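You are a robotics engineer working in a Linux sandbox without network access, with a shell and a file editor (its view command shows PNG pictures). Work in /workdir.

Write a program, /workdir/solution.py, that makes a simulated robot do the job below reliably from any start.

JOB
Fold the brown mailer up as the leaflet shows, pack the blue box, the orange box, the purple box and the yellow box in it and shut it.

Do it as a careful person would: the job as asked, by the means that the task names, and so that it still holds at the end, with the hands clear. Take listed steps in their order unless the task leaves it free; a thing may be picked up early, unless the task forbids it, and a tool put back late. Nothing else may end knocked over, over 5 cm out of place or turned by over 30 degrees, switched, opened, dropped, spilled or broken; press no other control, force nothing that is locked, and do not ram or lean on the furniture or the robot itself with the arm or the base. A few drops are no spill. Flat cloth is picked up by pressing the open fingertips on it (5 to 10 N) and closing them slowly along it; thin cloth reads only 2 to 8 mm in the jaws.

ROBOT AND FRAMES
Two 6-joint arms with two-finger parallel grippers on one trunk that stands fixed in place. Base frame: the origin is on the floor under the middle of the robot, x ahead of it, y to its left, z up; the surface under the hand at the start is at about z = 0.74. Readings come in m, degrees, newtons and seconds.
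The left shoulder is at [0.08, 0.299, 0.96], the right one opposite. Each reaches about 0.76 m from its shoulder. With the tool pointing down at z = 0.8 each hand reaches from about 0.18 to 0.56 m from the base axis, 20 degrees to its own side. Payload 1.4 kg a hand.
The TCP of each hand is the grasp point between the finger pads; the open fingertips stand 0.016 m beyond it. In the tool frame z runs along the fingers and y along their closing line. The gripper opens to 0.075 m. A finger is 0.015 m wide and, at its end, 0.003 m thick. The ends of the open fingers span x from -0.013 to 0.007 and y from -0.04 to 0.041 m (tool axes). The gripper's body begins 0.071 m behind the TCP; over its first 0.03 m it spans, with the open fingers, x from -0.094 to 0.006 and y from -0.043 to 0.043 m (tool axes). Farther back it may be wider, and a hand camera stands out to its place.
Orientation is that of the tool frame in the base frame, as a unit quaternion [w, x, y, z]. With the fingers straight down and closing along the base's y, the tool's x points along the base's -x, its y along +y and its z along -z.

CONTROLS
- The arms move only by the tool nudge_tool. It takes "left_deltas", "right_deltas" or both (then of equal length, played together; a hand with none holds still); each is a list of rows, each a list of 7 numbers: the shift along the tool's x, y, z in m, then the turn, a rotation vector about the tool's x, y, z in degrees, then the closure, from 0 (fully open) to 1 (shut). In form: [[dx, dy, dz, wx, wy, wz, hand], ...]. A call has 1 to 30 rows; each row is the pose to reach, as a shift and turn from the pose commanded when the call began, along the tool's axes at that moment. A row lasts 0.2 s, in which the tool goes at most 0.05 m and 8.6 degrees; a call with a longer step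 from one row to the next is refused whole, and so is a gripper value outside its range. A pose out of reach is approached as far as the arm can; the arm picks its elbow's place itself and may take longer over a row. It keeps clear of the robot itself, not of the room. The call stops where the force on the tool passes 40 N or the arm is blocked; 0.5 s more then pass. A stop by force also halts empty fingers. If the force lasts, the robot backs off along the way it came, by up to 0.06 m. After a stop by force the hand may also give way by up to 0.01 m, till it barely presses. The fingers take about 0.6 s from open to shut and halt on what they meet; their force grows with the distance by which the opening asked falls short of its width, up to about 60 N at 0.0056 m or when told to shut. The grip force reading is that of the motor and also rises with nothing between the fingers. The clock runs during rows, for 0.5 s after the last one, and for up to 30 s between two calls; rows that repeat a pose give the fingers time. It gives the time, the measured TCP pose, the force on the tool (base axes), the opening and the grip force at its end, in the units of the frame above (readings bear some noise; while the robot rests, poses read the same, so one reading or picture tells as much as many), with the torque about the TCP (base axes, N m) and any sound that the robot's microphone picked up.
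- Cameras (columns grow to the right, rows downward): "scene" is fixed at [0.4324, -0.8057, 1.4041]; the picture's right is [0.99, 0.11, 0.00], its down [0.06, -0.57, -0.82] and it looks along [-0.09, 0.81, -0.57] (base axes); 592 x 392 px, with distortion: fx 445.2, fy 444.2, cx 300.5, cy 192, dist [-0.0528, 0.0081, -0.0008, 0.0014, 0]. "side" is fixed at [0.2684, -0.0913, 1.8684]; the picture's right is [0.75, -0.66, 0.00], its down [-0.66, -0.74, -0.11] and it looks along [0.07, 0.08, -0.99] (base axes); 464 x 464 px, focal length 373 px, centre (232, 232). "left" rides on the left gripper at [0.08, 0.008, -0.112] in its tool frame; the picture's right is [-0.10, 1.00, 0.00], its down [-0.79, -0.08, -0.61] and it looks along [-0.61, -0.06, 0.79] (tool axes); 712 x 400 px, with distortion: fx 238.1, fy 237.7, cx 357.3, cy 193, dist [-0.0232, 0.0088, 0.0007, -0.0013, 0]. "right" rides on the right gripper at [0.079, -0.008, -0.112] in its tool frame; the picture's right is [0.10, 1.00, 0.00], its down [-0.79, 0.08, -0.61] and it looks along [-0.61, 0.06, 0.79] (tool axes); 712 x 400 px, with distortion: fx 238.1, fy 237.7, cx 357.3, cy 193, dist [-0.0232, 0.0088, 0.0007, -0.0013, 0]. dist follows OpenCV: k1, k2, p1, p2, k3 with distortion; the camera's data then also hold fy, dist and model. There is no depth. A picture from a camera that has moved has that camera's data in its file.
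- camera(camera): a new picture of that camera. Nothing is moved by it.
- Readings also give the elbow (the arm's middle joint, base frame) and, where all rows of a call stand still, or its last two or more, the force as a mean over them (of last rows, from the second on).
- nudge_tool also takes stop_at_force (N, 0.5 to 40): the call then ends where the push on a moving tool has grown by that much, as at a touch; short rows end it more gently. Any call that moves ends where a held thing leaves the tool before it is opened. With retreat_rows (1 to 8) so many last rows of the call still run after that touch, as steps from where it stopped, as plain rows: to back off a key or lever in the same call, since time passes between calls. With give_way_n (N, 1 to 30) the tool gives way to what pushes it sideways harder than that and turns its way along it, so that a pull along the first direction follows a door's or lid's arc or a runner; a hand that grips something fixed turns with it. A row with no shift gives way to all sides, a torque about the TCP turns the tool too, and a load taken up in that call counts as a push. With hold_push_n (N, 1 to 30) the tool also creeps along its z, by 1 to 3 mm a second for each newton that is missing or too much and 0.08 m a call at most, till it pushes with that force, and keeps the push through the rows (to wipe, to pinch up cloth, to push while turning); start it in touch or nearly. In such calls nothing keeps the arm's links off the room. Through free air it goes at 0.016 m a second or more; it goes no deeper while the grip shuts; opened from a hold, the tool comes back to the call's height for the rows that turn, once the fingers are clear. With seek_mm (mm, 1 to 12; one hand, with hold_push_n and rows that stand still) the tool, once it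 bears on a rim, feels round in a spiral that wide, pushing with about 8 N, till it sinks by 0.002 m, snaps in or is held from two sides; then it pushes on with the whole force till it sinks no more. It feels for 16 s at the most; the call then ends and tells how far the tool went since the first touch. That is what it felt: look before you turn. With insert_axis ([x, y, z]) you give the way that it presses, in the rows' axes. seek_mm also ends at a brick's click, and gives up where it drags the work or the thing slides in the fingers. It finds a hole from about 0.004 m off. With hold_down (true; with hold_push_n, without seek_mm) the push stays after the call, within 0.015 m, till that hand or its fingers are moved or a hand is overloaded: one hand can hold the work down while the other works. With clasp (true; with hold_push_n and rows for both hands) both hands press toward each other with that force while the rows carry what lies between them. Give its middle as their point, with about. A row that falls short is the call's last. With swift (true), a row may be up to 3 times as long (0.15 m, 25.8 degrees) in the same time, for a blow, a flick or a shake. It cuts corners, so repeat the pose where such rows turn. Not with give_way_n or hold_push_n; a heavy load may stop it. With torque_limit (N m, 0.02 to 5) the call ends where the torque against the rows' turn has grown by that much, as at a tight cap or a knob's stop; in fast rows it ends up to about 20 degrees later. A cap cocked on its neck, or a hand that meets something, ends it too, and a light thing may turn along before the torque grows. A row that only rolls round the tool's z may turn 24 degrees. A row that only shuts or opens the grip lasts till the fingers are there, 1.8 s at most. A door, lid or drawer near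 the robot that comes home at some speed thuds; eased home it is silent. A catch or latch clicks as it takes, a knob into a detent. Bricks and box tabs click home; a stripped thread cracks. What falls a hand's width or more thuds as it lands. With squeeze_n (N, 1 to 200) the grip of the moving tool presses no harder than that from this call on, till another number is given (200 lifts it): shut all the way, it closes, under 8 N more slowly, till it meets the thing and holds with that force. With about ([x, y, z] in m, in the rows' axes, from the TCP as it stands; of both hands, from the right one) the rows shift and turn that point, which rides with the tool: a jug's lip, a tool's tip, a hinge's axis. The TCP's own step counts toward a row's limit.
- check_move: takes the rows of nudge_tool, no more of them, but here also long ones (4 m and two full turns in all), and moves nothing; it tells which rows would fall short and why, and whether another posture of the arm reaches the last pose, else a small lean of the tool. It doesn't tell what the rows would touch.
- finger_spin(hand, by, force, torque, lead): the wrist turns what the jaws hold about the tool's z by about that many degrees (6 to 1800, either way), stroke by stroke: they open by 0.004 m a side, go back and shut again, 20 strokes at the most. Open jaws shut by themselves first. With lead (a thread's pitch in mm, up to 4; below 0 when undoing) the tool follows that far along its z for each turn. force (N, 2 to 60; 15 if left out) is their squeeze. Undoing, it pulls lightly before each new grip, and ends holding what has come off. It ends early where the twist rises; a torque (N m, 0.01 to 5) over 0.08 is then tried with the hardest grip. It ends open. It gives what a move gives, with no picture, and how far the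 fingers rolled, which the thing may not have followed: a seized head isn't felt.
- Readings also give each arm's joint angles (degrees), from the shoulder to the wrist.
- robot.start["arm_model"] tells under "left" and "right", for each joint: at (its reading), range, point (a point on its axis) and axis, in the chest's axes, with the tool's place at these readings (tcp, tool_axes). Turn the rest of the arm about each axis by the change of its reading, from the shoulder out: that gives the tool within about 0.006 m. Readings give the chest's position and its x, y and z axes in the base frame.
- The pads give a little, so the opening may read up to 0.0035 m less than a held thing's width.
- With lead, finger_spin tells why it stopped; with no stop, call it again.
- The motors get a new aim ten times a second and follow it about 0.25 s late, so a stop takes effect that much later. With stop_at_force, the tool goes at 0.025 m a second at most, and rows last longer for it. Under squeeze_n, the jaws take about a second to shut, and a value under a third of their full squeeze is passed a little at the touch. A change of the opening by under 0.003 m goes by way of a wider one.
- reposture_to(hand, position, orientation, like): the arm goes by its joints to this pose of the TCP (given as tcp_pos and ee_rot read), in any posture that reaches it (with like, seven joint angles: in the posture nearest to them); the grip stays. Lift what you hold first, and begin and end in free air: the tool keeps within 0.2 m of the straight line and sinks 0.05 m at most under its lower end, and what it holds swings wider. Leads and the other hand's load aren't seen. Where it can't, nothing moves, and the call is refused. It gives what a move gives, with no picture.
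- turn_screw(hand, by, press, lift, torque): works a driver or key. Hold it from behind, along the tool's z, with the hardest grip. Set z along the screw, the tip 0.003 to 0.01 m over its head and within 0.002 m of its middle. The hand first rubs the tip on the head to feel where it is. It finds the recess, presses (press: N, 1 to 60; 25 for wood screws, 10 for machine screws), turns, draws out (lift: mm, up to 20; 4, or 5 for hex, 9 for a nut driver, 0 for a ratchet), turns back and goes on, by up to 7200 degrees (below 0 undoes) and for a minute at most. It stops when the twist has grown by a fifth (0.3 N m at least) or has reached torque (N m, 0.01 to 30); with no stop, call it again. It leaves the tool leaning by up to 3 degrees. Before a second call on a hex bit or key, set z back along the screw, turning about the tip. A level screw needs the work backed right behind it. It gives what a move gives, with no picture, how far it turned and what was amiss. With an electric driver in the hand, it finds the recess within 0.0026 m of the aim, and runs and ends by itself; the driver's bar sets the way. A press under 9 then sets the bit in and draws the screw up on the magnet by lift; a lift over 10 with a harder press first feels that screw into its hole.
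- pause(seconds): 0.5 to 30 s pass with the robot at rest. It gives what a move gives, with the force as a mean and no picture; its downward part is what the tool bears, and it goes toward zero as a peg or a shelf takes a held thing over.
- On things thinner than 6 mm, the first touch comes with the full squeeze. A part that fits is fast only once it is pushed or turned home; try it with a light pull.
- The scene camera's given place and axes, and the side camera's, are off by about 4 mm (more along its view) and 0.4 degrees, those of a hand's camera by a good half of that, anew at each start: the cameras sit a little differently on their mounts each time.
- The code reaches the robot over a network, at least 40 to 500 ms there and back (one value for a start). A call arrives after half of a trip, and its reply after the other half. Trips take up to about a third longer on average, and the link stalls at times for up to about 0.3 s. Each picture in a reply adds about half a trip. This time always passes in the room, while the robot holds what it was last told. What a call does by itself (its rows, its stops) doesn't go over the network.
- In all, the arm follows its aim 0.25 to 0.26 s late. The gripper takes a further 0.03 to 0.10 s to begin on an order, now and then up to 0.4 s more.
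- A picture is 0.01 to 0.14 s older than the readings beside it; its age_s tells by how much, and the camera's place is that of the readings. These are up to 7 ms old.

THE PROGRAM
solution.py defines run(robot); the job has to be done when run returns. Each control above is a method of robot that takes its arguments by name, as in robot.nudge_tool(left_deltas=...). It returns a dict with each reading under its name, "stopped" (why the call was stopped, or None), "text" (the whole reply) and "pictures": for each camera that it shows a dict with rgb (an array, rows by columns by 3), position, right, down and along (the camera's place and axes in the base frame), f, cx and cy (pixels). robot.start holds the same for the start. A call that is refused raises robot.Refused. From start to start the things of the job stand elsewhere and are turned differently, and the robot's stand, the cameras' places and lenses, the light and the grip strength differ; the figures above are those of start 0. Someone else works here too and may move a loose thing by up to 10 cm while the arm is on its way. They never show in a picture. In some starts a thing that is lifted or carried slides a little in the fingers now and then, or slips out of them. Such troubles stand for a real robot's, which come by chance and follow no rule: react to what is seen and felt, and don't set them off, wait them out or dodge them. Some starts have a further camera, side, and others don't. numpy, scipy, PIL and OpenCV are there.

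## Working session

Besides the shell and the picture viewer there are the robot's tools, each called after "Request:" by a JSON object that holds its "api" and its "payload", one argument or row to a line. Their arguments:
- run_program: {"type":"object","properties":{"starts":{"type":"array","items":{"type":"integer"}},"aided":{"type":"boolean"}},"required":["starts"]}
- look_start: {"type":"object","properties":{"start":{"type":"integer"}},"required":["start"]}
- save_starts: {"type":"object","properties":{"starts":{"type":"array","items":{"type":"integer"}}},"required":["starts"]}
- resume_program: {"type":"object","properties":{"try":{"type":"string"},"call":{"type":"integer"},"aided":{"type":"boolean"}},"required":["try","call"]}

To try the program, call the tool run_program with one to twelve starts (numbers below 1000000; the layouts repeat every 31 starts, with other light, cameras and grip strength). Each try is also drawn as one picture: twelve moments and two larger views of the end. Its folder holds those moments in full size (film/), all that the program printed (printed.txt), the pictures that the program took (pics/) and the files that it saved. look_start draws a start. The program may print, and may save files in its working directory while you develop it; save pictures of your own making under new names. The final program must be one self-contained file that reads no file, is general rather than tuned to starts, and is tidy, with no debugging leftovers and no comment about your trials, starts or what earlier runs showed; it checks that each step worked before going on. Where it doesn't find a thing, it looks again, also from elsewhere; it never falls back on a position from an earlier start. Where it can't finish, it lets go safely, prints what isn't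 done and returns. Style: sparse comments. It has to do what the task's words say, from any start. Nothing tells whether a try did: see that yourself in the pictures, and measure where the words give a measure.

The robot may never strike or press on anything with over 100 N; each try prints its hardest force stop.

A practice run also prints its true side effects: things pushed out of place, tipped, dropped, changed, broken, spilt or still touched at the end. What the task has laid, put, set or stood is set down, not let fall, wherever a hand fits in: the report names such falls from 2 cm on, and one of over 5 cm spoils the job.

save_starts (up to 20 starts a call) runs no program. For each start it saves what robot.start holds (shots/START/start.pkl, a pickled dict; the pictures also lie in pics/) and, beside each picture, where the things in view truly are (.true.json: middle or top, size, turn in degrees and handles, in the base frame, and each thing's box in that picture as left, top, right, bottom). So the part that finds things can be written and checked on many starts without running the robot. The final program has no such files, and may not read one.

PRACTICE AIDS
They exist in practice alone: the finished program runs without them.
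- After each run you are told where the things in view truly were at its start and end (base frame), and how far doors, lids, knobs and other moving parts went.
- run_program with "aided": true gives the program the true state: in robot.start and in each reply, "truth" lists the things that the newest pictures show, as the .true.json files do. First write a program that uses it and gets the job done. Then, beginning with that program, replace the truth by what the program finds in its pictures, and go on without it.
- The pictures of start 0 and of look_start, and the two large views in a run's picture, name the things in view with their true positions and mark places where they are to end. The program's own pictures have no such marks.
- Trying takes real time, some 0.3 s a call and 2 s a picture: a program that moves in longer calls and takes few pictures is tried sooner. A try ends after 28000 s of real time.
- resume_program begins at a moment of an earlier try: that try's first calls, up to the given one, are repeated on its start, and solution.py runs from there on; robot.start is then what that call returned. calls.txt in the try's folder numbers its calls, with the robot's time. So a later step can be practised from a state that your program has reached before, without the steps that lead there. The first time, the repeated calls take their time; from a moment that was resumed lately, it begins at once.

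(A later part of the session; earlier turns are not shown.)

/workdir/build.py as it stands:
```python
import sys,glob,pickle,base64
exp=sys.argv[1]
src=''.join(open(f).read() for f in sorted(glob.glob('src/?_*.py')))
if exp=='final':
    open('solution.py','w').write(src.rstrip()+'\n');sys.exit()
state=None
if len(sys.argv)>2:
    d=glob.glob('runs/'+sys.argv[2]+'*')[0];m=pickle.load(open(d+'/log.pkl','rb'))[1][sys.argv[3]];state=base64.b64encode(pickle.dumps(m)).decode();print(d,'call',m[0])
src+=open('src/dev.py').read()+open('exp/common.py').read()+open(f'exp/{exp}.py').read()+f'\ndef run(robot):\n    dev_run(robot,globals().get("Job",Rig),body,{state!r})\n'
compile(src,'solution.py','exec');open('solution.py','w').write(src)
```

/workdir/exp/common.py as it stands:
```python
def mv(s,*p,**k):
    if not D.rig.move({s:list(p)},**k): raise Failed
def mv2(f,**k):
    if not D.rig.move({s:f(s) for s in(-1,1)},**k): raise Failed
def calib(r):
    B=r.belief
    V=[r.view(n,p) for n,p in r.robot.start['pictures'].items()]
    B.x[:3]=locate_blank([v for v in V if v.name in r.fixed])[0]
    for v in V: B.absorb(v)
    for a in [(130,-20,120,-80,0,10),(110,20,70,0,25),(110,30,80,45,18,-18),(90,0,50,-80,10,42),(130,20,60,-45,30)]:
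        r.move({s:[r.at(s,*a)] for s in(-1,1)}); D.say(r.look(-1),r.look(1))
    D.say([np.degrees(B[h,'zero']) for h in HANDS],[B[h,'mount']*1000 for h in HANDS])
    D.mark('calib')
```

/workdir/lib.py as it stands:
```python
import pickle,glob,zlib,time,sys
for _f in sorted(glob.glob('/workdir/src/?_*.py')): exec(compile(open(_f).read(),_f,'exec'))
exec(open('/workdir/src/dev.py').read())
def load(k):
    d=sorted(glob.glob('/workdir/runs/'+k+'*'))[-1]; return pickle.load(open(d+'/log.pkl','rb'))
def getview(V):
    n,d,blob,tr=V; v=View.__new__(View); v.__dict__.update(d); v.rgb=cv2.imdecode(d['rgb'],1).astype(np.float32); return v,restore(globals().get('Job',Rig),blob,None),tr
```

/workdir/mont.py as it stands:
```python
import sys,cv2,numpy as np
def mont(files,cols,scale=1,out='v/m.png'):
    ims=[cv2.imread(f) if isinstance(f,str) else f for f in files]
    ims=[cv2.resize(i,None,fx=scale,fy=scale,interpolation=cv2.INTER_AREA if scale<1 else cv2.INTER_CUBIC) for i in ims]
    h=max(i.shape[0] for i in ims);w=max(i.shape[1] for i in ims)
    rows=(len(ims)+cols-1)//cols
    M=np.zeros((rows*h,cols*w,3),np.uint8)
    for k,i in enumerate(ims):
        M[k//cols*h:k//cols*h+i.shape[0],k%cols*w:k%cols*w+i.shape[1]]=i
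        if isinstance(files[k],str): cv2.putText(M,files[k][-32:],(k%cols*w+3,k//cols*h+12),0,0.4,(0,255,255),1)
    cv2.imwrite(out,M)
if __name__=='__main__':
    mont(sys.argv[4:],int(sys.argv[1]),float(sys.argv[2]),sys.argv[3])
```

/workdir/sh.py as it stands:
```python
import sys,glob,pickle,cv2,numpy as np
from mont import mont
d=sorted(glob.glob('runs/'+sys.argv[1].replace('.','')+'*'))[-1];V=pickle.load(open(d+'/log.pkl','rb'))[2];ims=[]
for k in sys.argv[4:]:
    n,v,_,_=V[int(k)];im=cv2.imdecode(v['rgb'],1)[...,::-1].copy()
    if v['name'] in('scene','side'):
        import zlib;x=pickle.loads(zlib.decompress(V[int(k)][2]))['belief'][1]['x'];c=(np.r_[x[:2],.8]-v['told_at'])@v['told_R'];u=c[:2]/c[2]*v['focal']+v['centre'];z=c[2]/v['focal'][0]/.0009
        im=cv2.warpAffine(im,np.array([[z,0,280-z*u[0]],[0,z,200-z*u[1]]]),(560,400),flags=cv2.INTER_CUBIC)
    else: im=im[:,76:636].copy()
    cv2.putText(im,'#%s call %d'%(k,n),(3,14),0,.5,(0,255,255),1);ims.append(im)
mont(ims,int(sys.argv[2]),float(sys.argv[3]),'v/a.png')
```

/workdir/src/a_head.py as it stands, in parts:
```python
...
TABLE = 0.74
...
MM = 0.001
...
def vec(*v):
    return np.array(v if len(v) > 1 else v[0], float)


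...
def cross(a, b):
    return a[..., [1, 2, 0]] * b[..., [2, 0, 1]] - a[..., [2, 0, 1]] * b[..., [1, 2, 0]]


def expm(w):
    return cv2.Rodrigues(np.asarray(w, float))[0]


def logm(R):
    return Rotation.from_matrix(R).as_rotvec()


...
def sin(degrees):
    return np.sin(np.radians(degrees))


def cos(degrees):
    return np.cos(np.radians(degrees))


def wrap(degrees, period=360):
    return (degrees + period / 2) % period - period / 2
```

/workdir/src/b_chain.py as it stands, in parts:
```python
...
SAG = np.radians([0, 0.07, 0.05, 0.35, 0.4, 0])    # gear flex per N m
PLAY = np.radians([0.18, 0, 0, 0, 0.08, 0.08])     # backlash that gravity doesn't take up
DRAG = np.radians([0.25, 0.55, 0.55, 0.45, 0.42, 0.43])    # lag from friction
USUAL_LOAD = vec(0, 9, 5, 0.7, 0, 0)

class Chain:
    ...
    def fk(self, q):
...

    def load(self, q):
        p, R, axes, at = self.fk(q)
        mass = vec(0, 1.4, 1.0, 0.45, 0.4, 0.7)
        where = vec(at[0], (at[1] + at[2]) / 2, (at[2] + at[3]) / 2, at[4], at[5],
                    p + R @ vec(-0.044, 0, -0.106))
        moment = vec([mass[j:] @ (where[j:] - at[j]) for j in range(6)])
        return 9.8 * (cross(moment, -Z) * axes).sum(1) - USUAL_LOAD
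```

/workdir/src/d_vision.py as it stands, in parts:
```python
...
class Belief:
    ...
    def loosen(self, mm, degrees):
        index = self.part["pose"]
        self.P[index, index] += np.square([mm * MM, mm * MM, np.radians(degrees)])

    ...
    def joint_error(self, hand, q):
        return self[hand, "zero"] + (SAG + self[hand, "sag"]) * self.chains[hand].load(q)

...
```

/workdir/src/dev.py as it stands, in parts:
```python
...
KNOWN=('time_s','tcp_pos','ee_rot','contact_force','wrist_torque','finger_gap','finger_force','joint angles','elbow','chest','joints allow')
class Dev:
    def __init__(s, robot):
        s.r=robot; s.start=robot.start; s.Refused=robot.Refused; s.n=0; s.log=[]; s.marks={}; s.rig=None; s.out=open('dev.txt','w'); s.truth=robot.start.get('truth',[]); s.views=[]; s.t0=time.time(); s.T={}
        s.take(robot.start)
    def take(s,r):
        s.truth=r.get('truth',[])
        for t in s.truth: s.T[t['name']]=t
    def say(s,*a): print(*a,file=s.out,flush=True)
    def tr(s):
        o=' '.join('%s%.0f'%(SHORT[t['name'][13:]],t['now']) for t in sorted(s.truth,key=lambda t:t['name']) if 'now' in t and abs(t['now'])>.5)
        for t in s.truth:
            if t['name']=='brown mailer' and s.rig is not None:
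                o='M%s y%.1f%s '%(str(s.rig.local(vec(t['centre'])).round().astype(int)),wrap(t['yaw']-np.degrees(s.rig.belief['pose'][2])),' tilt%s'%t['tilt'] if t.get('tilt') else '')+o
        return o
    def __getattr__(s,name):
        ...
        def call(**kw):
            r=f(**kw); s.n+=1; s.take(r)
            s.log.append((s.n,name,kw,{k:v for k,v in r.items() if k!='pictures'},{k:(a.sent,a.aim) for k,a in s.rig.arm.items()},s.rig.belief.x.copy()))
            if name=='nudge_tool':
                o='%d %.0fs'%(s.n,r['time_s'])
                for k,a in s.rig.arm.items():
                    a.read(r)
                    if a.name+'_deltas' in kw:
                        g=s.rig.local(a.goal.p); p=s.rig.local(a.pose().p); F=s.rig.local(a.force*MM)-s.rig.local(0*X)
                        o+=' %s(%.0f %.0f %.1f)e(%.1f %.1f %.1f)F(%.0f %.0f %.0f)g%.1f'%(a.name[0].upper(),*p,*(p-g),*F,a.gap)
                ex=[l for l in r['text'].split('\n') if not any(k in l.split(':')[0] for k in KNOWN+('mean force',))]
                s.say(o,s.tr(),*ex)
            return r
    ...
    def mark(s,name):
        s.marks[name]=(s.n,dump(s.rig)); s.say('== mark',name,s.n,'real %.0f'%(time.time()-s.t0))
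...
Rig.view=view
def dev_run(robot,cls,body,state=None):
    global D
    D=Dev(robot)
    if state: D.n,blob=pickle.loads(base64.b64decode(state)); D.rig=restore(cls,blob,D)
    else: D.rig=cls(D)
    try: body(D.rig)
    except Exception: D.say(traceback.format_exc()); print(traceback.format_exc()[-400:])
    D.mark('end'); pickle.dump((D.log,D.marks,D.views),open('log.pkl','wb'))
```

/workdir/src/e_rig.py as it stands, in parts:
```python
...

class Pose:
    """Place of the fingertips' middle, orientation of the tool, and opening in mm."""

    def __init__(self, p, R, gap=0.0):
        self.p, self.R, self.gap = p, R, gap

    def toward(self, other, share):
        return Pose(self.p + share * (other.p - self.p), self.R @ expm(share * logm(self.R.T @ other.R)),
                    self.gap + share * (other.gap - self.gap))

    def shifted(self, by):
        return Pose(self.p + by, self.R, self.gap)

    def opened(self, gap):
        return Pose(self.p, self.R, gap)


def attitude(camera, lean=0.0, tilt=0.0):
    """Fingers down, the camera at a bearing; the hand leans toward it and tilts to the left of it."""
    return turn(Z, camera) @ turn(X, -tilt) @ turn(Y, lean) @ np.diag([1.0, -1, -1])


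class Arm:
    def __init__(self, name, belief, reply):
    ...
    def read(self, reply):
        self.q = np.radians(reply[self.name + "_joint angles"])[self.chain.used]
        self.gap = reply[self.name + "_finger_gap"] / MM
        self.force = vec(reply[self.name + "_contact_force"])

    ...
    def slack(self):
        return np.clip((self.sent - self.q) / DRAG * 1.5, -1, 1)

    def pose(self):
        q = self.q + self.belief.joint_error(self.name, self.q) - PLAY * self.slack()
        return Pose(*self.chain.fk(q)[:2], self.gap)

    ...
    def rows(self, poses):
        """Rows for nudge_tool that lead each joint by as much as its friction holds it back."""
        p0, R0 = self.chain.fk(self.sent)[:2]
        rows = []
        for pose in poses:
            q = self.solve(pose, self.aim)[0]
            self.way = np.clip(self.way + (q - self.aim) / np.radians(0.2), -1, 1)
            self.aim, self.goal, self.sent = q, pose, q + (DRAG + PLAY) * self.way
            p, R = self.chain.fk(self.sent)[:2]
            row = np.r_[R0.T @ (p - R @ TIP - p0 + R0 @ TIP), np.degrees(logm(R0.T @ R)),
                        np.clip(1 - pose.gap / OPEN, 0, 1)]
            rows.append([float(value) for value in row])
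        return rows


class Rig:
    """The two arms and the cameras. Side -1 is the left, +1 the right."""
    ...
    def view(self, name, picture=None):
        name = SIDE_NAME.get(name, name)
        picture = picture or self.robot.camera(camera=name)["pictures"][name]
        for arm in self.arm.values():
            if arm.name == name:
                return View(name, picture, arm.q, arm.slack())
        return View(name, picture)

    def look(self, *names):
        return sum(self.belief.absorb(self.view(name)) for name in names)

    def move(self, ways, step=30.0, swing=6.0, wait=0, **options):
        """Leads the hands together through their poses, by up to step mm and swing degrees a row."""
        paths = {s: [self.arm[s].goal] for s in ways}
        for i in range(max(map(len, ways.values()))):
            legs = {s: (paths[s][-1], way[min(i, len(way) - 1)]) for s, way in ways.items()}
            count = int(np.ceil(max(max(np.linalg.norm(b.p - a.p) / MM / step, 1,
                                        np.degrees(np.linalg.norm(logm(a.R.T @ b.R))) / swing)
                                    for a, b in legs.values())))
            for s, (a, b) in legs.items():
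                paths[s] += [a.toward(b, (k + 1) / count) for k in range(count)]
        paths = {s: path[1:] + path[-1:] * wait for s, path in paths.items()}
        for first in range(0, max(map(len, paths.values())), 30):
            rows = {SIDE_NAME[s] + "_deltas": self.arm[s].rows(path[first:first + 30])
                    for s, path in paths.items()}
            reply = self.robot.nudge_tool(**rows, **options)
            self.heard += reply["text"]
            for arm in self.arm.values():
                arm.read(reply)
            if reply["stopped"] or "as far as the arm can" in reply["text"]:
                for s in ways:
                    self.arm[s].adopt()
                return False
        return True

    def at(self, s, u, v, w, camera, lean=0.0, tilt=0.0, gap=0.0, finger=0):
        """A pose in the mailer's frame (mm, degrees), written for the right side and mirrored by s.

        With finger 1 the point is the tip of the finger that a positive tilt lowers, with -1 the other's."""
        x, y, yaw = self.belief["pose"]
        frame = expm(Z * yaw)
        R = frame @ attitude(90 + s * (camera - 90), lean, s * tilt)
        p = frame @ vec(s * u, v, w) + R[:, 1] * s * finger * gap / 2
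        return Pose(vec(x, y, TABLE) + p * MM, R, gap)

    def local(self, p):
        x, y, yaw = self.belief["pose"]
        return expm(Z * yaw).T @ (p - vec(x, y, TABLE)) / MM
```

Request:
{"api": "run_program", "payload": {
  "starts": [16],
  "aided": true
}}

```text
start 16: the program ran to its end; ended at 92 s after 46 calls; force stops 0; side effects: sm box is still touched; picture: runs/012_start16/film.png
truly, at the start (base frame, m): brown mailer middle [0.4, -0.049, 0.741], turned -89.0 degrees; blue box middle [0.457, 0.328, 0.757], turned 102.0 degrees; brown mailer inside top [0.404, -0.049, 0.743], turned -89.0 degrees; orange box middle [0.673, 0.11, 0.754], turned -122.0 degrees; purple box middle [0.667, -0.241, 0.754], turned -167.0 degrees; yellow box middle [0.552, -0.227, 0.751], turned 33.0 degrees; brown mailer right front ear middle [0.32, -0.175, 0.741], turned to -0.0 degrees (shut 90.0, open 0.0); brown mailer right outer wall middle [0.402, -0.18, 0.741], turned to 0.0 degrees (shut 90.0, open 0.0); brown mailer right wall top middle [0.403, -0.211, 0.741], turned to 0.0 degrees (shut 90.0, open 0.0); brown mailer front wall middle [0.316, -0.05, 0.741], turned to -0.0 degrees (shut 90.0, open 0.0); brown mailer right inner wall middle [0.403, -0.241, 0.741], turned to 0.0 degrees (shut 90.0, open 0.0); brown mailer right back ear middle [0.485, -0.172, 0.741], turned to 0.0 degrees (shut 90.0, open 0.0); brown mailer back wall middle [0.484, -0.047, 0.741], turned to -0.0 degrees (shut 90.0, open 0.0); brown mailer left front ear middle [0.315, 0.074, 0.741], turned to -0.0 degrees (shut 90.0, open 0.0); brown mailer left outer wall middle [0.398, 0.082, 0.741], turned to -0.0 degrees (shut 90.0, open 0.0); brown mailer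 right lid wing middle [0.57, -0.158, 0.741], turned to 0.0 degrees (shut 90.0, open 0.0)
truly, at the end (base frame, m): brown mailer middle [0.399, -0.042, 0.741], turned -90.0 degrees; blue box middle [0.457, 0.328, 0.757], turned 102.0 degrees; brown mailer inside top [0.403, -0.042, 0.743], turned -90.0 degrees; orange box middle [0.673, 0.11, 0.754], turned -122.0 degrees; purple box middle [0.667, -0.241, 0.754], turned -167.0 degrees; yellow box middle [0.552, -0.227, 0.751], turned 33.0 degrees; brown mailer front wall middle [0.316, -0.043, 0.742], turned to 0.0 degrees (shut 90.0, open 0.0); brown mailer left front ear middle [0.316, 0.082, 0.742], turned to 0.0 degrees (shut 90.0, open 0.0); brown mailer left outer wall middle [0.398, 0.089, 0.742], turned to 0.1 degrees (shut 90.0, open 0.0); brown mailer right front ear middle [0.318, -0.168, 0.742], turned to 0.0 degrees (shut 90.0, open 0.0); brown mailer back wall middle [0.483, -0.042, 0.741], turned to 0.0 degrees (shut 90.0, open 0.0); brown mailer right outer wall middle [0.4, -0.173, 0.742], turned to 0.1 degrees (shut 90.0, open 0.0); brown mailer left wall top middle [0.398, 0.119, 0.742], turned to -0.0 degrees (shut 90.0, open 0.0); brown mailer left back ear middle [0.481, 0.083, 0.741], turned to 0.0 degrees (shut 90.0, open 0.0); brown mailer left lid wing middle [0.566, 0.071, 0.741], turned to 0.0 degrees (shut 90.0, open 0.0); brown mailer right wall top middle [0.401, -0.204, 0.742], turned to -0.0 degrees (shut 90.0, open 0.0)
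truly, parts that move: brown mailer right front ear turns from 90 (shut) to 0 (open) degrees: -0 at the start, -0 to -0 on the way, 0 at the end; brown mailer right outer wall turns from 90 (shut) to 0 (open) degrees: 0 at the start, 0 to 0.1 on the way, 0.1 at the end; brown mailer right wall top turns from 90 (shut) to 0 (open) degrees: 0 at the start, 0 to 0 on the way, -0 at the end; brown mailer front wall turns from 90 (shut) to 0 (open) degrees: -0 at the start, -0 to 0.1 on the way, 0 at the end; brown mailer right inner wall turns from 90 (shut) to 0 (open) degrees: 0 at the start, 0 to 0 on the way, 0 at the end; brown mailer right back ear turns from 90 (shut) to 0 (open) degrees: 0 at the start, 0 to 0 on the way, 0 at the end; brown mailer back wall turns from 90 (shut) to 0 (open) degrees: -0 at the start, -0 to 0.1 on the way, 0 at the end; brown mailer left front ear turns from 90 (shut) to 0 (open) degrees: -0 at the start, -0 to -0 on the way, 0 at the end
```

```bash
cd /workdir && ./lg 0 | sed -n '/calib/,$p'
```

```text
== mark calib 15 real 35
16 24s L(-233 -1 107.0)e(-3.5 -1.1 -3.0)F(-0 -3 -1)g0.0 M[-3 -3  1] y0.4 
17 27s R(20 20 10.6)e(0.1 0.2 2.6)F(1 -0 2)g74.8 M[-3 -3  1] y0.4 
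18 28s R(20 19 1.5)e(-0.5 -1.2 7.5)F(1 -0 5)g74.8 M[-3 -3  1] y0.4 
19 31s R(42 41 4.6)e(22.3 21.2 10.6)F(3 5 2)g74.8 M[45 38  1] y1.0 
20 33s R(24 20 36.1)e(3.6 -0.2 -3.9)F(2 -1 -1)g74.8 M[45 37  2] y1.0 
   pic#14 scene M[45 37  2] y1.0 
   pic#15 right M[58 59  2] y3.8 
   pic#16 left M[58 59  2] y3.8 
[  340.7    15.7 -1619. ]
== mark placed 23 real 49
24 36s R(39 -0 8.2)e(-1.5 -0.2 0.2)F(-0 -1 2)g74.8 M[58 59  2] y3.8 
25 38s R(39 -0 4.2)e(-0.6 -0.5 29.2)F(10 -8 26)g74.0 M[58 59  1] y3.8 
26 42s L(-72 231 52.3)e(-0.6 -1.4 1.7)F(-1 -10 -0)g75.1 M[58 59  1] y3.8 
   pic#17 left M[57 59  1] y3.8 
28 44s L(-71 232 24.2)e(0.1 -0.4 3.6)F(-2 -4 3)g74.8 M[57 59  1] y3.7 
29 46s L(-59 235 24.9)e(-4.1 2.6 2.3)F(-1 -1 1)g75.1 M[57 60  1] y3.7 
30 48s L(-59 236 23.5)e(-11.5 3.9 -0.1)F(-3 -2 1)g75.1 M[57 60  1] y3.7 
   pic#18 left M[57 60  1] y3.7 
32 49s L(-59 234 25.3)e(-11.7 2.0 -9.5)F(-3 3 -2)g75.1 M[57 60  1] y3.7 
33 50s L(-48 234 41.2)e(-1.1 2.2 -2.8)F(-0 1 -1)g75.1 M[57 60  1] y3.7 
34 52s L(-49 229 50.0)e(-1.8 -1.0 -6.1)F(-0 6 -0)g75.1 M[57 60  1] y3.7 
35 53s L(-49 226 65.5)e(-1.4 -0.8 -5.7)F(-0 5 -1)g75.1 M[57 60  1] y3.7 
36 54s L(-50 221 79.6)e(-2.4 -1.0 -6.2)F(1 5 -1)g75.1 M[57 60  1] y3.7 
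37 56s L(-49 208 107.9)e(-1.7 -0.5 -5.7)F(0 4 -0)g75.1 M[57 60  1] y3.7 
38 58s L(-49 180 144.8)e(-1.7 -1.1 -5.3)F(-1 -2 -1)g75.1 M[57 60  1] y3.7 
39 60s L(-48 144 174.5)e(-0.7 -0.2 -3.5)F(0 5 0)g75.1 M[57 60  1] y3.7 
40 62s L(-48 102 194.1)e(-0.7 -0.0 -1.5)F(1 6 0)g75.1 M[57 60  1] y3.7 
41 64s L(-48 56 199.6)e(-0.4 -0.6 -2.1)F(-0 4 0)g75.1 M[57 60  1] y3.7 
   pic#19 left M[57 60  1] y3.7 
   pic#20 scene M[57 60  1] y3.7 
== mark up 43 real 89
M[56 61  1] y2.7 
M[56 61  1] y2.7 
46 92s L(-82 169 158.4)e(-0.5 -0.9 -2.1)F(1 2 -0)g75.1 M[55 61  1] y2.7 
== mark end 46 real 117
```

```bash
cd /workdir && python3 - <<'E'
s=open('src/e_rig.py').read()
a=s.index('class Pose'); b=s.index('def attitude')
s=s[:a]+'''class Pose:
    """Place of the fingertips' middle, the tool's axes, the opening in mm and the push that the tool exerts."""

    def __init__(self, p, R, gap=0.0, push=np.zeros(6)):
        self.p, self.R, self.gap, self.push = p, R, gap, push

    def toward(self, other, share):
        return Pose(self.p + share * (other.p - self.p), self.R @ expm(share * logm(self.R.T @ other.R)),
                    self.gap + share * (other.gap - self.gap), self.push + share * (other.push - self.push))

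    def rows_to(self, other, step, swing):
        return (max(np.linalg.norm(other.p - self.p) / MM / step,
                    np.degrees(np.linalg.norm(logm(self.R.T @ other.R))) / swing)
                + np.linalg.norm((other.push - self.push)[:3] / [3, 3, 5]))

    def shifted(self, by):
        return Pose(self.p + by, self.R, self.gap)

    def opened(self, gap):
        return Pose(self.p, self.R, gap)


'''+s[b:]
s=s.replace('''            self.aim, self.goal, self.sent = q, pose, q + (DRAG + PLAY) * self.way
''','''            self.aim, self.goal = q, pose
            self.sent = q + (DRAG + PLAY) * self.way + self.chain.yielding(q, pose.push)
''')
s=s.replace("lead each joint by as much as its friction holds it back","lead each joint by as much as friction and push hold it back")
a=s.index('            count = int('); b=s.index('            for s, (a, b) in legs')
s=s[:a]+'''            count = int(max(a.rows_to(b, step, swing) for a, b in legs.values())) + 1
'''+s[b:]
s=s.replace("gap=0.0, finger=0):","gap=0.0, finger=0, push=(0, 0, 0)):")
a=s.index('        p = frame @ vec(s * u'); b=s.index('    def local')
s=s[:a]+'''        lever, force = -R[:, 1] * s * finger * gap / 2 * MM, frame @ (vec(push) * [s, 1, 1])
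        return Pose(vec(x, y, TABLE) + frame @ vec(s * u, v, w) * MM - lever, R, gap,
                    np.r_[force, cross(lever, force)])

'''+s[b:]
open('src/e_rig.py','w').write(s)
s=open('src/b_chain.py').read()
s=s.replace("USUAL_LOAD = ","STIFFNESS = vec(80, 80, 80, 10, 10, 10)\nUSUAL_LOAD = ",1)
s=s.replace("    def load(",'''    def yielding(self, q, push):
        p, _, axes, points = self.fk(q)
        return (cross(axes, p - points) @ push[:3] + axes @ push[3:]) / STIFFNESS

    def load(''')
open('src/b_chain.py','w').write(s)
E
cat > exp/e8.py <<'E'
def body(r):
    B=r.belief
    for a in r.arm.values(): a.goal.push=np.zeros(6)
    mv(-1,r.at(-1,230,0,110,-45,10))
    h=lambda w,d=0,F=(0,0,0): r.at(1,20-d,20-d,w,0,15,0,75,push=F)
    mv(1,h(40),h(8)); mv(1,h(3,0,(0,0,-15)),step=5)
    for d in (0,10,20,30,40,50): mv(1,h(3,d,(-5,-5,-15)),step=5)
    p=r.arm[1].pose(); mv(1,p,p.shifted(.04*Z),step=10)
    t=D.T['brown mailer']; B.x[:3]=(t['centre'][0]+.003,t['centre'][1]-.003,np.radians(t['yaw']))
    B.loosen(5,2); r.look('scene',1,-1); D.say(B['pose']*1000); D.mark('placed')
    h=lambda w,N=0: r.at(1,40,0,w,0,35,0,75,push=(0,0,-N))
    mv(1,h(30),h(8)); mv(1,h(5,25),step=6)
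    f=lambda u,a,dw=0,N=0,F=0: r.at(-1,u,56.5+176*cos(a),1.5+176*sin(a)+dw,-90,15,40,75,1,push=(-N,-F*sin(a),F*cos(a)))
    mv(-1,r.at(-1,160,150,70,-90,15,40,75,1),f(97,0,25)); r.look(-1)
    mv(-1,f(97,0,0,0,-2),step=5); mv(-1,f(86,0,0,3,-2),step=3); mv(-1,f(86,0,0,5,0),step=3); r.view(-1)
    for a in (3,6,10,15,20,30,45,60,75,90): mv(-1,f(86,a,0,5,1),step=8)
    r.view(-1); r.view('scene'); D.mark('up')
    for k in range(2): r.robot.pause(seconds=10); D.say(D.tr())
    mv(-1,f(86,75,0,5),f(86,60,0,5),f(86,50,0,5),f(110,50),step=8,wait=5)
E
python3 build.py e8 012 calib
```

```text
runs/012_start16 call 15
```

Request:
{"api": "resume_program", "payload": {
  "try": "012_start16",
  "call": 15,
  "aided": true
}}

```text
start 16: the program ran to its end; ended at 98 s after 36 calls; force stops 0; side effects: sm box is still touched; picture: runs/013_start16/film.png
truly, at the start (base frame, m): brown mailer middle [0.4, -0.049, 0.741], turned -89.0 degrees; blue box middle [0.457, 0.328, 0.757], turned 102.0 degrees; brown mailer inside top [0.404, -0.049, 0.743], turned -89.0 degrees; orange box middle [0.673, 0.11, 0.754], turned -122.0 degrees; purple box middle [0.667, -0.241, 0.754], turned -167.0 degrees; yellow box middle [0.552, -0.227, 0.751], turned 33.0 degrees; brown mailer right front ear middle [0.32, -0.175, 0.741], turned to -0.0 degrees (shut 90.0, open 0.0); brown mailer right outer wall middle [0.402, -0.18, 0.741], turned to 0.0 degrees (shut 90.0, open 0.0); brown mailer right wall top middle [0.403, -0.211, 0.741], turned to 0.0 degrees (shut 90.0, open 0.0); brown mailer front wall middle [0.316, -0.05, 0.741], turned to -0.0 degrees (shut 90.0, open 0.0); brown mailer right inner wall middle [0.403, -0.241, 0.741], turned to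 0.0 degrees (shut 90.0, open 0.0); brown mailer right back ear middle [0.485, -0.172, 0.741], turned to 0.0 degrees (shut 90.0, open 0.0); brown mailer back wall middle [0.484, -0.047, 0.741], turned to -0.0 degrees (shut 90.0, open 0.0); brown mailer left front ear middle [0.315, 0.074, 0.741], turned to -0.0 degrees (shut 90.0, open 0.0); brown mailer left outer wall middle [0.398, 0.082, 0.741], turned to -0.0 degrees (shut 90.0, open 0.0); brown mailer right lid wing middle [0.57, -0.158, 0.741], turned to 0.0 degrees (shut 90.0, open 0.0)
truly, at the end (base frame, m): brown mailer middle [0.384, -0.036, 0.741], turned -89.0 degrees; blue box middle [0.457, 0.328, 0.757], turned 102.0 degrees; brown mailer inside top [0.388, -0.036, 0.743], turned -89.0 degrees; orange box middle [0.673, 0.11, 0.754], turned -122.0 degrees; purple box middle [0.667, -0.241, 0.754], turned -167.0 degrees; yellow box middle [0.552, -0.227, 0.751], turned 33.0 degrees; brown mailer right outer wall middle [0.386, -0.167, 0.742], turned to 0.0 degrees (shut 90.0, open 0.0); brown mailer front wall middle [0.3, -0.037, 0.742], turned to 0.5 degrees (shut 90.0, open 0.0); brown mailer back wall middle [0.468, -0.035, 0.741], turned to 0.0 degrees (shut 90.0, open 0.0); brown mailer right front ear middle [0.303, -0.162, 0.742], turned to 0.2 degrees (shut 90.0, open 0.0); brown mailer right wall top middle [0.386, -0.198, 0.742], turned to -0.0 degrees (shut 90.0, open 0.0); brown mailer right back ear middle [0.468, -0.159, 0.742], turned to 0.3 degrees (shut 90.0, open 0.0); brown mailer right inner wall middle [0.386, -0.228, 0.742], turned to -0.0 degrees (shut 90.0, open 0.0); brown mailer left lid wing middle [0.55, 0.079, 0.742], turned to 0.0 degrees (shut 90.0, open 0.0); brown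 mailer lid middle [0.55, -0.033, 0.742], turned to -0.0 degrees (shut 90.0, open 0.0); brown mailer right lid wing middle [0.553, -0.145, 0.742], turned to 0.3 degrees (shut 90.0, open 0.0)
truly, parts that move: brown mailer right front ear turns from 90 (shut) to 0 (open) degrees: -0 at the start, -0 to 0.3 on the way, 0.2 at the end; brown mailer right outer wall turns from 90 (shut) to 0 (open) degrees: 0 at the start, 0 to 0.6 on the way, 0 at the end; brown mailer right wall top turns from 90 (shut) to 0 (open) degrees: 0 at the start, 0 to 0 on the way, -0 at the end; brown mailer front wall turns from 90 (shut) to 0 (open) degrees: -0 at the start, -0 to 0.6 on the way, 0.5 at the end; brown mailer right inner wall turns from 90 (shut) to 0 (open) degrees: 0 at the start, 0 to 0 on the way, -0 at the end; brown mailer right back ear turns from 90 (shut) to 0 (open) degrees: 0 at the start, 0 to 0.3 on the way, 0.3 at the end; brown mailer back wall turns from 90 (shut) to 0 (open) degrees: -0 at the start, -0 to 0.1 on the way, 0 at the end; brown mailer left front ear turns from 90 (shut) to 0 (open) degrees: -0 at the start, -0 to 0.1 on the way, 0.1 at the end
```

```bash
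cd /workdir && ./lg 0
```

```text
16 24s L(-234 -2 105.6)e(-3.7 -2.4 -4.4)F(1 -0 -1)g0.0 M[-3 -3  1] y0.4 
17 27s R(19 19 10.2)e(-0.5 -0.6 2.2)F(0 0 2)g74.8 M[-3 -3  1] y0.4 
18 29s R(23 14 -0.8)e(3.3 -6.1 -3.8)F(-1 -0 17)g74.8 M[-3 -3  1] y0.4 
19 30s R(21 12 -0.1)e(0.9 -7.8 -3.1)F(5 4 16)g74.8 M[-3 -3  1] y0.4 
20 32s R(20 12 0.5)e(9.7 1.5 -2.5)F(5 11 14)g74.2 M[-3 -3  1] y0.4 
21 33s R(10 0 1.0)e(10.3 0.3 -2.0)F(5 9 14)g74.2 M[-7 -8  1] y0.4 
22 34s R(1 -10 0.9)e(11.3 -0.1 -2.1)F(6 10 13)g74.2 M[-10 -11   1] y0.4 
23 36s R(-7 -19 1.2)e(12.9 0.8 -1.8)F(6 9 14)g74.2 M[-13 -15   1] y0.4 ro1
24 37s R(-15 -29 1.1)e(14.8 0.5 -1.9)F(4 8 20)g74.2 M[-16 -19   1] y0.4 F1 lo1
25 40s R(-14 -29 37.7)e(1.6 0.6 -3.4)F(-0 -1 -1)g74.8 M[-16 -20   2] y0.4 F1 lo1
   pic#0 scene M[-3 -3  2] y0.0 F1 lo1
   pic#1 right M[-3 -4  2] y0.4 F1 lo1
   pic#2 left M[-3 -4  2] y0.6 F1 lo1
[  387.    -38.9 -1561.3]
== mark placed 28 real 25
29 43s R(40 0 8.7)e(0.5 0.4 0.7)F(-0 0 2)g74.8 M[-3 -4  2] y0.5 F1 lo1
30 45s R(46 -10 -1.1)e(5.8 -10.2 -6.1)F(-0 -2 24)g74.8 M[-3 -4  1] y0.5 F1 lo1
31 49s L(-71 230 49.7)e(-2.5 -2.0 -0.9)F(-2 -2 2)g74.5 M[-3 -4  1] y0.5 F1
   pic#3 left M[-3 -4  1] y0.5 F1
33 51s L(-70 233 25.3)e(-1.4 0.4 -0.3)F(1 6 2)g74.2 M[-3 -3  1] y0.3 F1
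34 53s L(-57 234 26.7)e(-0.1 1.0 1.1)F(-3 2 3)g74.5 M[-3 -3  1] y0.3 F1
35 54s L(-27 221 33.0)e(30.5 -11.5 7.3)F(-2 -4 0)g74.5 M[-3 -3  1] y0.3 F1
   pic#4 left M[-3 -3  1] y0.3 F1
37 56s L(-25 221 46.7)e(32.1 -11.5 11.9)F(-1 0 -1)g74.5 M[-3 -3  1] y0.3 F1
38 57s L(-23 222 69.8)e(34.7 -9.4 25.8)F(-0 -2 0)g74.5 M[-3 -3  1] y0.3 F1
39 58s L(-24 219 76.6)e(33.0 -11.2 20.4)F(1 4 -1)g74.5 M[-3 -3  1] y0.3 F1
40 59s L(-23 217 87.5)e(33.8 -9.7 16.3)F(2 3 -1)g74.5 M[-3 -3  1] y0.3 F1
41 60s L(-26 213 99.7)e(31.1 -8.5 13.9)F(1 5 -0)g74.5 M[-3 -3  1] y0.3 F1
42 62s L(-28 199 125.2)e(29.7 -10.2 11.6)F(-2 -5 -0)g74.5 M[-3 -2  1] y0.3 F1
43 64s L(-28 168 162.1)e(29.1 -12.7 12.1)F(2 7 0)g74.5 M[-3 -2  1] y0.3 F1 lo1
44 66s L(-30 132 188.2)e(27.0 -12.9 10.2)F(1 6 0)g74.5 M[-3 -2  1] y0.3 F1 lo1
45 68s L(-33 90 206.6)e(24.2 -11.9 11.0)F(2 4 1)g74.5 M[-3 -2  1] y0.3 F1 lo1
46 70s L(-36 45 211.6)e(21.1 -11.6 10.0)F(1 4 1)g74.5 M[-3 -2  1] y0.3 F1 lo1
   pic#5 left M[-3 -2  1] y0.3 F1 lo1
   pic#6 scene M[-3 -2  1] y0.3 F1 lo1
== mark up 48 real 69
M[-3 -2  1] y0.3 lo1
M[-3 -2  1] y0.3 lo1
51 98s L(-80 167 158.4)e(1.0 -2.6 -2.0)F(1 4 -0)g74.5 M[-3 -2  1] y0.3 
== mark end 51 real 100
```

```bash
cd /workdir && python3 sh.py 013 2 1 3 4 && cp runs/013*/film.png v/b.png; ls runs/013*/film
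```

```text
00_0s.png
01_9s.png
02_24s.png
03_30s.png
04_36s.png
05_49s.png
06_54s.png
07_66s.png
08_71s.png
09_81s.png
10_98s.png
11_98s.png
```

View /workdir/v/a.png

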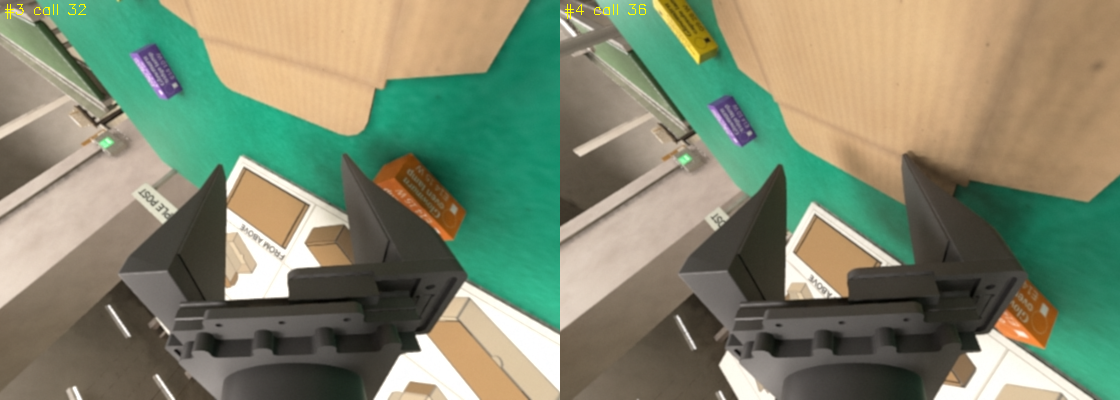

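```bash
cd /workdir && python3 - <<'E'
s=open('src/b_chain.py').read()
s=s.replace("axes @ push[3:]) / STIFFNESS","axes @ push[3:]) * (1 / STIFFNESS + SAG)")
open('src/b_chain.py','w').write(s)
s=open('src/e_rig.py').read()
s=s.replace('''        q = self.q + self.belief.joint_error(self.name, self.q) - PLAY * self.slack()
''','''        lag = self.sent - self.q
        flex = SAG * STIFFNESS * (lag - np.clip(lag, -DRAG, DRAG))
        q = self.q + self.belief.joint_error(self.name, self.q) - PLAY * self.slack() - flex
''')
open('src/e_rig.py','w').write(s)
s=open('src/dev.py').read()
s=s.replace("g=s.rig.local(a.goal.p); p=s.rig.local(a.pose().p);","P=a.pose(); k2=FING.get(k,0)*-k; g=s.rig.local(a.goal.p+k2*a.goal.R[:,1]*a.goal.gap/2*MM); p=s.rig.local(P.p+k2*P.R[:,1]*P.gap/2*MM);")
s=s.replace("class Dev:","FING={}\nclass Dev:")
s=s.replace("def dev_run","""_at=Rig.at
def at(self,s,u,v,w,camera,lean=0,tilt=0,gap=0,finger=0,push=(0,0,0)):
    FING[s]=finger; return _at(self,s,u,v,w,camera,lean,tilt,gap,finger,push)
Rig.at=at
def dev_run""")
s=s.replace("' %s(%.0f %.0f %.1f)e(%.1f %.1f %.1f)F(%.0f %.0f %.0f)g%.1f'","' %s(%.0f %.0f %.1f)e(%.0f %.0f %.0f)F(%.0f %.0f %.0f)g%.0f'").replace("o='%d %.0fs'%(s.n,r['time_s'])","o='%d'%s.n")
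s=s.replace("""                o='M%s y%.1f%s '%(str(s.rig.local(vec(t['centre'])).round().astype(int)),wrap(t['yaw']-np.degrees(s.rig.belief['pose'][2])),' tilt%s'%t['tilt'] if t.get('tilt') else '')+o
""","""                m=np.r_[s.rig.local(vec(t['centre'])),wrap(t['yaw']-np.degrees(s.rig.belief['pose'][2]))]
                if abs(m-getattr(s,'m0',99)).max()>1.6 or t.get('tilt'): s.m0=m; o='M(%.0f %.0f %.0f y%.0f)%s '%(*m,' tilt%s'%t['tilt'] if t.get('tilt') else '')+o
""").replace("s.T={}","s.T={}; s.m0=99")
s=s.replace("def say(s,*a): print(*a,file=s.out,flush=True)","def say(s,*a): print(' '.join(map(str,a)).replace('-0 ','0 ').replace('-0)','0)'),file=s.out,flush=True)")
open('src/dev.py','w').write(s)
E
cat > exp/e9.py <<'E'
def body(r):
    B=r.belief
    h=lambda w,N=0: r.at(1,40,0,w,0,35,0,75,push=(0,0,-N))
    mv(1,h(30),h(8)); mv(1,h(2),h(5,25),step=3)
    f=lambda t,u,a,dw=0,N=0,F=0: r.at(-1,u,56.5+180*cos(a),1.5+180*sin(a)+dw,-90,15,t,75,1,push=(-N,-F*sin(a),F*cos(a)))
    mv(-1,f(10,97,0,25)); r.look(-1); r.view('scene')
    for t,N in ((10,5),(25,5),(10,3),(40,5)):
        D.say('tilt',t,N)
        mv(-1,f(t,97,0,15),f(t,97,0,0),f(t,97,0,0,0,-4),step=10); mv(-1,f(t,97,0,0,3,-4),f(t,87,0,0,3,-4),step=3); mv(-1,f(t,87,0,0,N+1,-4),step=3); mv(-1,f(t,87,0,0,N,0))
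        for a in (2,4,8): mv(-1,f(t,87,a,0,N,.5),step=3)
        mv(-1,f(t,87,2,0,N),f(t,92,2),step=5)
E
python3 build.py e9 013 placed
```

```text
runs/013_start16 call 28
```

Request:
{"api": "resume_program", "payload": {
  "try": "013_start16",
  "call": 28,
  "aided": true
}}

```text
start 16: the program ran to its end; ended at 90 s after 30 calls; force stops 0; side effects: sm box is still touched; picture: runs/014_start16/film.png
truly, at the start (base frame, m): brown mailer middle [0.4, -0.049, 0.741], turned -89.0 degrees; blue box middle [0.457, 0.328, 0.757], turned 102.0 degrees; brown mailer inside top [0.404, -0.049, 0.743], turned -89.0 degrees; orange box middle [0.673, 0.11, 0.754], turned -122.0 degrees; purple box middle [0.667, -0.241, 0.754], turned -167.0 degrees; yellow box middle [0.552, -0.227, 0.751], turned 33.0 degrees; brown mailer right front ear middle [0.32, -0.175, 0.741], turned to -0.0 degrees (shut 90.0, open 0.0); brown mailer right outer wall middle [0.402, -0.18, 0.741], turned to 0.0 degrees (shut 90.0, open 0.0); brown mailer right wall top middle [0.403, -0.211, 0.741], turned to 0.0 degrees (shut 90.0, open 0.0); brown mailer front wall middle [0.316, -0.05, 0.741], turned to -0.0 degrees (shut 90.0, open 0.0); brown mailer right inner wall middle [0.403, -0.241, 0.741], turned to 0.0 degrees (shut 90.0, open 0.0); brown mailer right back ear middle [0.485, -0.172, 0.741], turned to 0.0 degrees (shut 90.0, open 0.0); brown mailer back wall middle [0.484, -0.047, 0.741], turned to -0.0 degrees (shut 90.0, open 0.0); brown mailer left front ear middle [0.315, 0.074, 0.741], turned to -0.0 degrees (shut 90.0, open 0.0); brown mailer left outer wall middle [0.398, 0.082, 0.741], turned to -0.0 degrees (shut 90.0, open 0.0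); brown mailer right lid wing middle [0.57, -0.158, 0.741], turned to 0.0 degrees (shut 90.0, open 0.0)
truly, at the end (base frame, m): brown mailer middle [0.383, -0.036, 0.741], turned -89.0 degrees; blue box middle [0.457, 0.328, 0.757], turned 102.0 degrees; brown mailer inside top [0.387, -0.036, 0.743], turned -89.0 degrees; orange box middle [0.673, 0.11, 0.754], turned -122.0 degrees; purple box middle [0.667, -0.241, 0.754], turned -167.0 degrees; yellow box middle [0.552, -0.227, 0.751], turned 33.0 degrees; brown mailer left lid wing middle [0.549, 0.078, 0.742], turned to 0.0 degrees (shut 90.0, open 0.0); brown mailer right outer wall middle [0.385, -0.167, 0.741], turned to 0.0 degrees (shut 90.0, open 0.0); brown mailer lid middle [0.55, -0.034, 0.742], turned to -0.0 degrees (shut 90.0, open 0.0); brown mailer tuck flap middle [0.629, -0.032, 0.742], turned to 0.1 degrees (shut 90.0, open 0.0); brown mailer front wall middle [0.3, -0.037, 0.742], turned to 0.5 degrees (shut 90.0, open 0.0); brown mailer back wall middle [0.468, -0.035, 0.741], turned to 0.0 degrees (shut 90.0, open 0.0); brown mailer right back ear middle [0.468, -0.159, 0.742], turned to 0.3 degrees (shut 90.0, open 0.0); brown mailer right front ear middle [0.302, -0.162, 0.742], turned to 0.2 degrees (shut 90.0, open 0.0); brown mailer right wall top middle [0.386, -0.198, 0.742], turned to -0.0 degrees (shut 90.0, open 0.0); brown mailer left back ear middle [0.464, 0.09, 0.742], turned to 0.1 degrees (shut 90.0, open 0.0)
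truly, parts that move: brown mailer right front ear turns from 90 (shut) to 0 (open) degrees: -0 at the start, -0 to 0.3 on the way, 0.2 at the end; brown mailer right outer wall turns from 90 (shut) to 0 (open) degrees: 0 at the start, 0 to 0.6 on the way, 0 at the end; brown mailer right wall top turns from 90 (shut) to 0 (open) degrees: 0 at the start, 0 to 0 on the way, -0 at the end; brown mailer front wall turns from 90 (shut) to 0 (open) degrees: -0 at the start, -0 to 0.6 on the way, 0.5 at the end; brown mailer right inner wall turns from 90 (shut) to 0 (open) degrees: 0 at the start, 0 to 0 on the way, -0 at the end; brown mailer right back ear turns from 90 (shut) to 0 (open) degrees: 0 at the start, 0 to 0.3 on the way, 0.3 at the end; brown mailer back wall turns from 90 (shut) to 0 (open) degrees: -0 at the start, -0 to -0 on the way, 0 at the end; brown mailer left front ear turns from 90 (shut) to 0 (open) degrees: -0 at the start, -0 to 0.1 on the way, 0.1 at the end
y", line 547, in move
    reply = self.robot.nudge_tool(**rows, **options)
  File "solution.py", line 598, in call
    r=f(**kw); s.n+=1; s.take(r)
           ~~~~~~~~~~~~^^
Refused: row 7 steps farther than a row can; nothing moved
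```

```bash
cd /workdir && ./lg 0
```

```text
29 R(40 2 9.2)e(0 2 1)F(0 0 2)g75 M(-3 -4 2 y0) F1 lo1
30 R(40 -2 5.1)e(0 -2 0)F(-1 2 21)g75 F1 lo1
31 L(-112 197 13.0)e(-15 -39 -14)F(2 3 -1)g75 F1
   pic#0 left F1
   pic#1 scene F1
tilt 10 5
34 L(-110 206 4.7)e(-13 -31 3)F(0 0 4)g75 F1
35 L(-104 214 26.6)e(-17 -23 25)F(-5 -2 10)g75 F1
36 L(-101 189 -13.2)e(-14 -47 -15)F(-4 5 3)g75 F1
37 L(-68 206 3.0)e(19 -31 2)F(2 3 1)g75 F1
38 L(-62 212 32.8)e(25 -25 25)F(-1 -1 0)g75 F1
39 L(-66 199 17.9)e(21 -37 4)F(2 3 -1)g75 F1
40 L(-66 199 26.7)e(21 -36 0)F(0 0 -1)g75 F1
41 L(-106 205 4.9)e(-14 -31 -3)F(2 3 0)g75 F1
tilt 25 5
42 L(-102 219 3.2)e(-5 -17 2)F(0 1 7)g75 F1
43 L(-104 210 -7.9)e(-17 -26 -9)F(-4 3 5)g75 F1
44 L(-60 211 3.9)e(27 -26 2)F(-1 3 3)g75 F1
45 L(-54 222 21.7)e(33 -14 20)F(0 -1 0)g75 F1
46 L(-53 223 43.3)e(34 -13 36)F(-1 -3 2)g75 F1
47 L(-58 211 24.1)e(29 -25 10)F(1 1 0)g75 F1
48 L(-56 215 45.6)e(31 -20 19)F(2 2 0)g75 F1
49 L(-98 217 4.6)e(-6 -20 -3)F(-1 -5 0)g75 
tilt 10 3
50 L(-110 207 4.2)e(-13 -30 3)F(-2 -4 5)g75 
51 L(-102 207 5.5)e(-15 -30 4)F(-3 3 5)g75 
52 L(-97 209 8.9)e(-10 -27 7)F(-3 3 6)g75 
53 L(-80 211 11.7)e(7 -25 10)F(1 5 1)g75 
54 L(-80 203 16.3)e(7 -33 9)F(-1 -2 0)g75 
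55 L(-80 203 20.4)e(7 -33 6)F(0 1 0)g75 
56 L(-82 200 28.2)e(5 -35 2)F(0 1 -1)g75 
57 L(-107 203 5.8)e(-15 -34 -2)F(-3 -7 2)g75 
tilt 40 5
Traceback (most recent call last):
  File "solution.py", line 642, in dev_run
    try: body(D.rig)
         ~~~~^^^^^^^
  File "solution.py", line 666, in body
    mv(-1,f(t,97,0,15),f(t,97,0,0),f(t,97,0,0,0,-4),step=10); mv(-1,f(t,97,0,0,3,-4),f(t,87,0,0,3,-4),step=3); mv(-1,f(t,87,0,0,N+1,-4),step=3); mv(-1,f(t,87,0,0,N,0))
    ~~^^^^^^^^^^^^^^^^^^^^^^^^^^^^^^^^^^^^^^^^^^^^^^^^^^^^^^
  File "solution.py", line 646, in mv
    if not D.rig.move({s:list(p)},**k): raise Failed
           ~~~~~~~~~~^^^^^^^^^^^^^^^^^
  File "solution.py", line 547, in move
    reply = self.robot.nudge_tool(**rows, **options)
  File "solution.py", line 598, in call
    r=f(**kw); s.n+=1; s.take(r)
Refused: row 7 steps farther than a row can; nothing moved

== mark end 57 real 56
```

```bash
cd /workdir && python3 - <<'E'
from lib import *
st=pickle.load(open('shots/16/start.pkl','rb'))
np.set_printoptions(precision=3)
m=st['arm_model']['right']
for k in m: print(k,np.array(m[k]).round(3).tolist())
from mont import mont
a=cv2.imread(glob.glob('runs/013*/film/06*')[0]);print(a.shape)
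b=cv2.imread(glob.glob('runs/013*/film/03*')[0])
mont([a,b],2,1.3,'v/a.png')
E
```

```text
at [24.83, 5.45, 0.0, 89.17, 85.11, 89.58, 24.72]
range [[-148.0, 173.0], [-88.0, 118.0], [0.0, 0.0], [2.0, 175.0], [-88.0, 88.0], [2.0, 178.0], [-118.0, 118.0]]
point [[0.06, -0.3, -0.041], [0.078, -0.292, 0.0], [0.078, -0.292, 0.0], [0.101, -0.281, 0.263], [0.327, -0.176, 0.303], [0.363, -0.16, 0.229], [0.327, -0.176, 0.194]]
axis [[0.0, 0.0, 1.0], [-0.42, 0.908, 0.0], [0.0, 0.0, 0.0], [-0.42, 0.908, 0.0], [-0.42, 0.908, 0.0], [-0.908, -0.42, -0.005], [0.001, 0.009, -1.0]]Traceback (most recent call last):
  File "<stdin>", line 5, in <module>
numpy._core._exceptions._UFuncOutputCastingError: Cannot cast ufunc 'multiply' output from dtype('float64') to dtype('bool') with casting rule 'same_kind'
```

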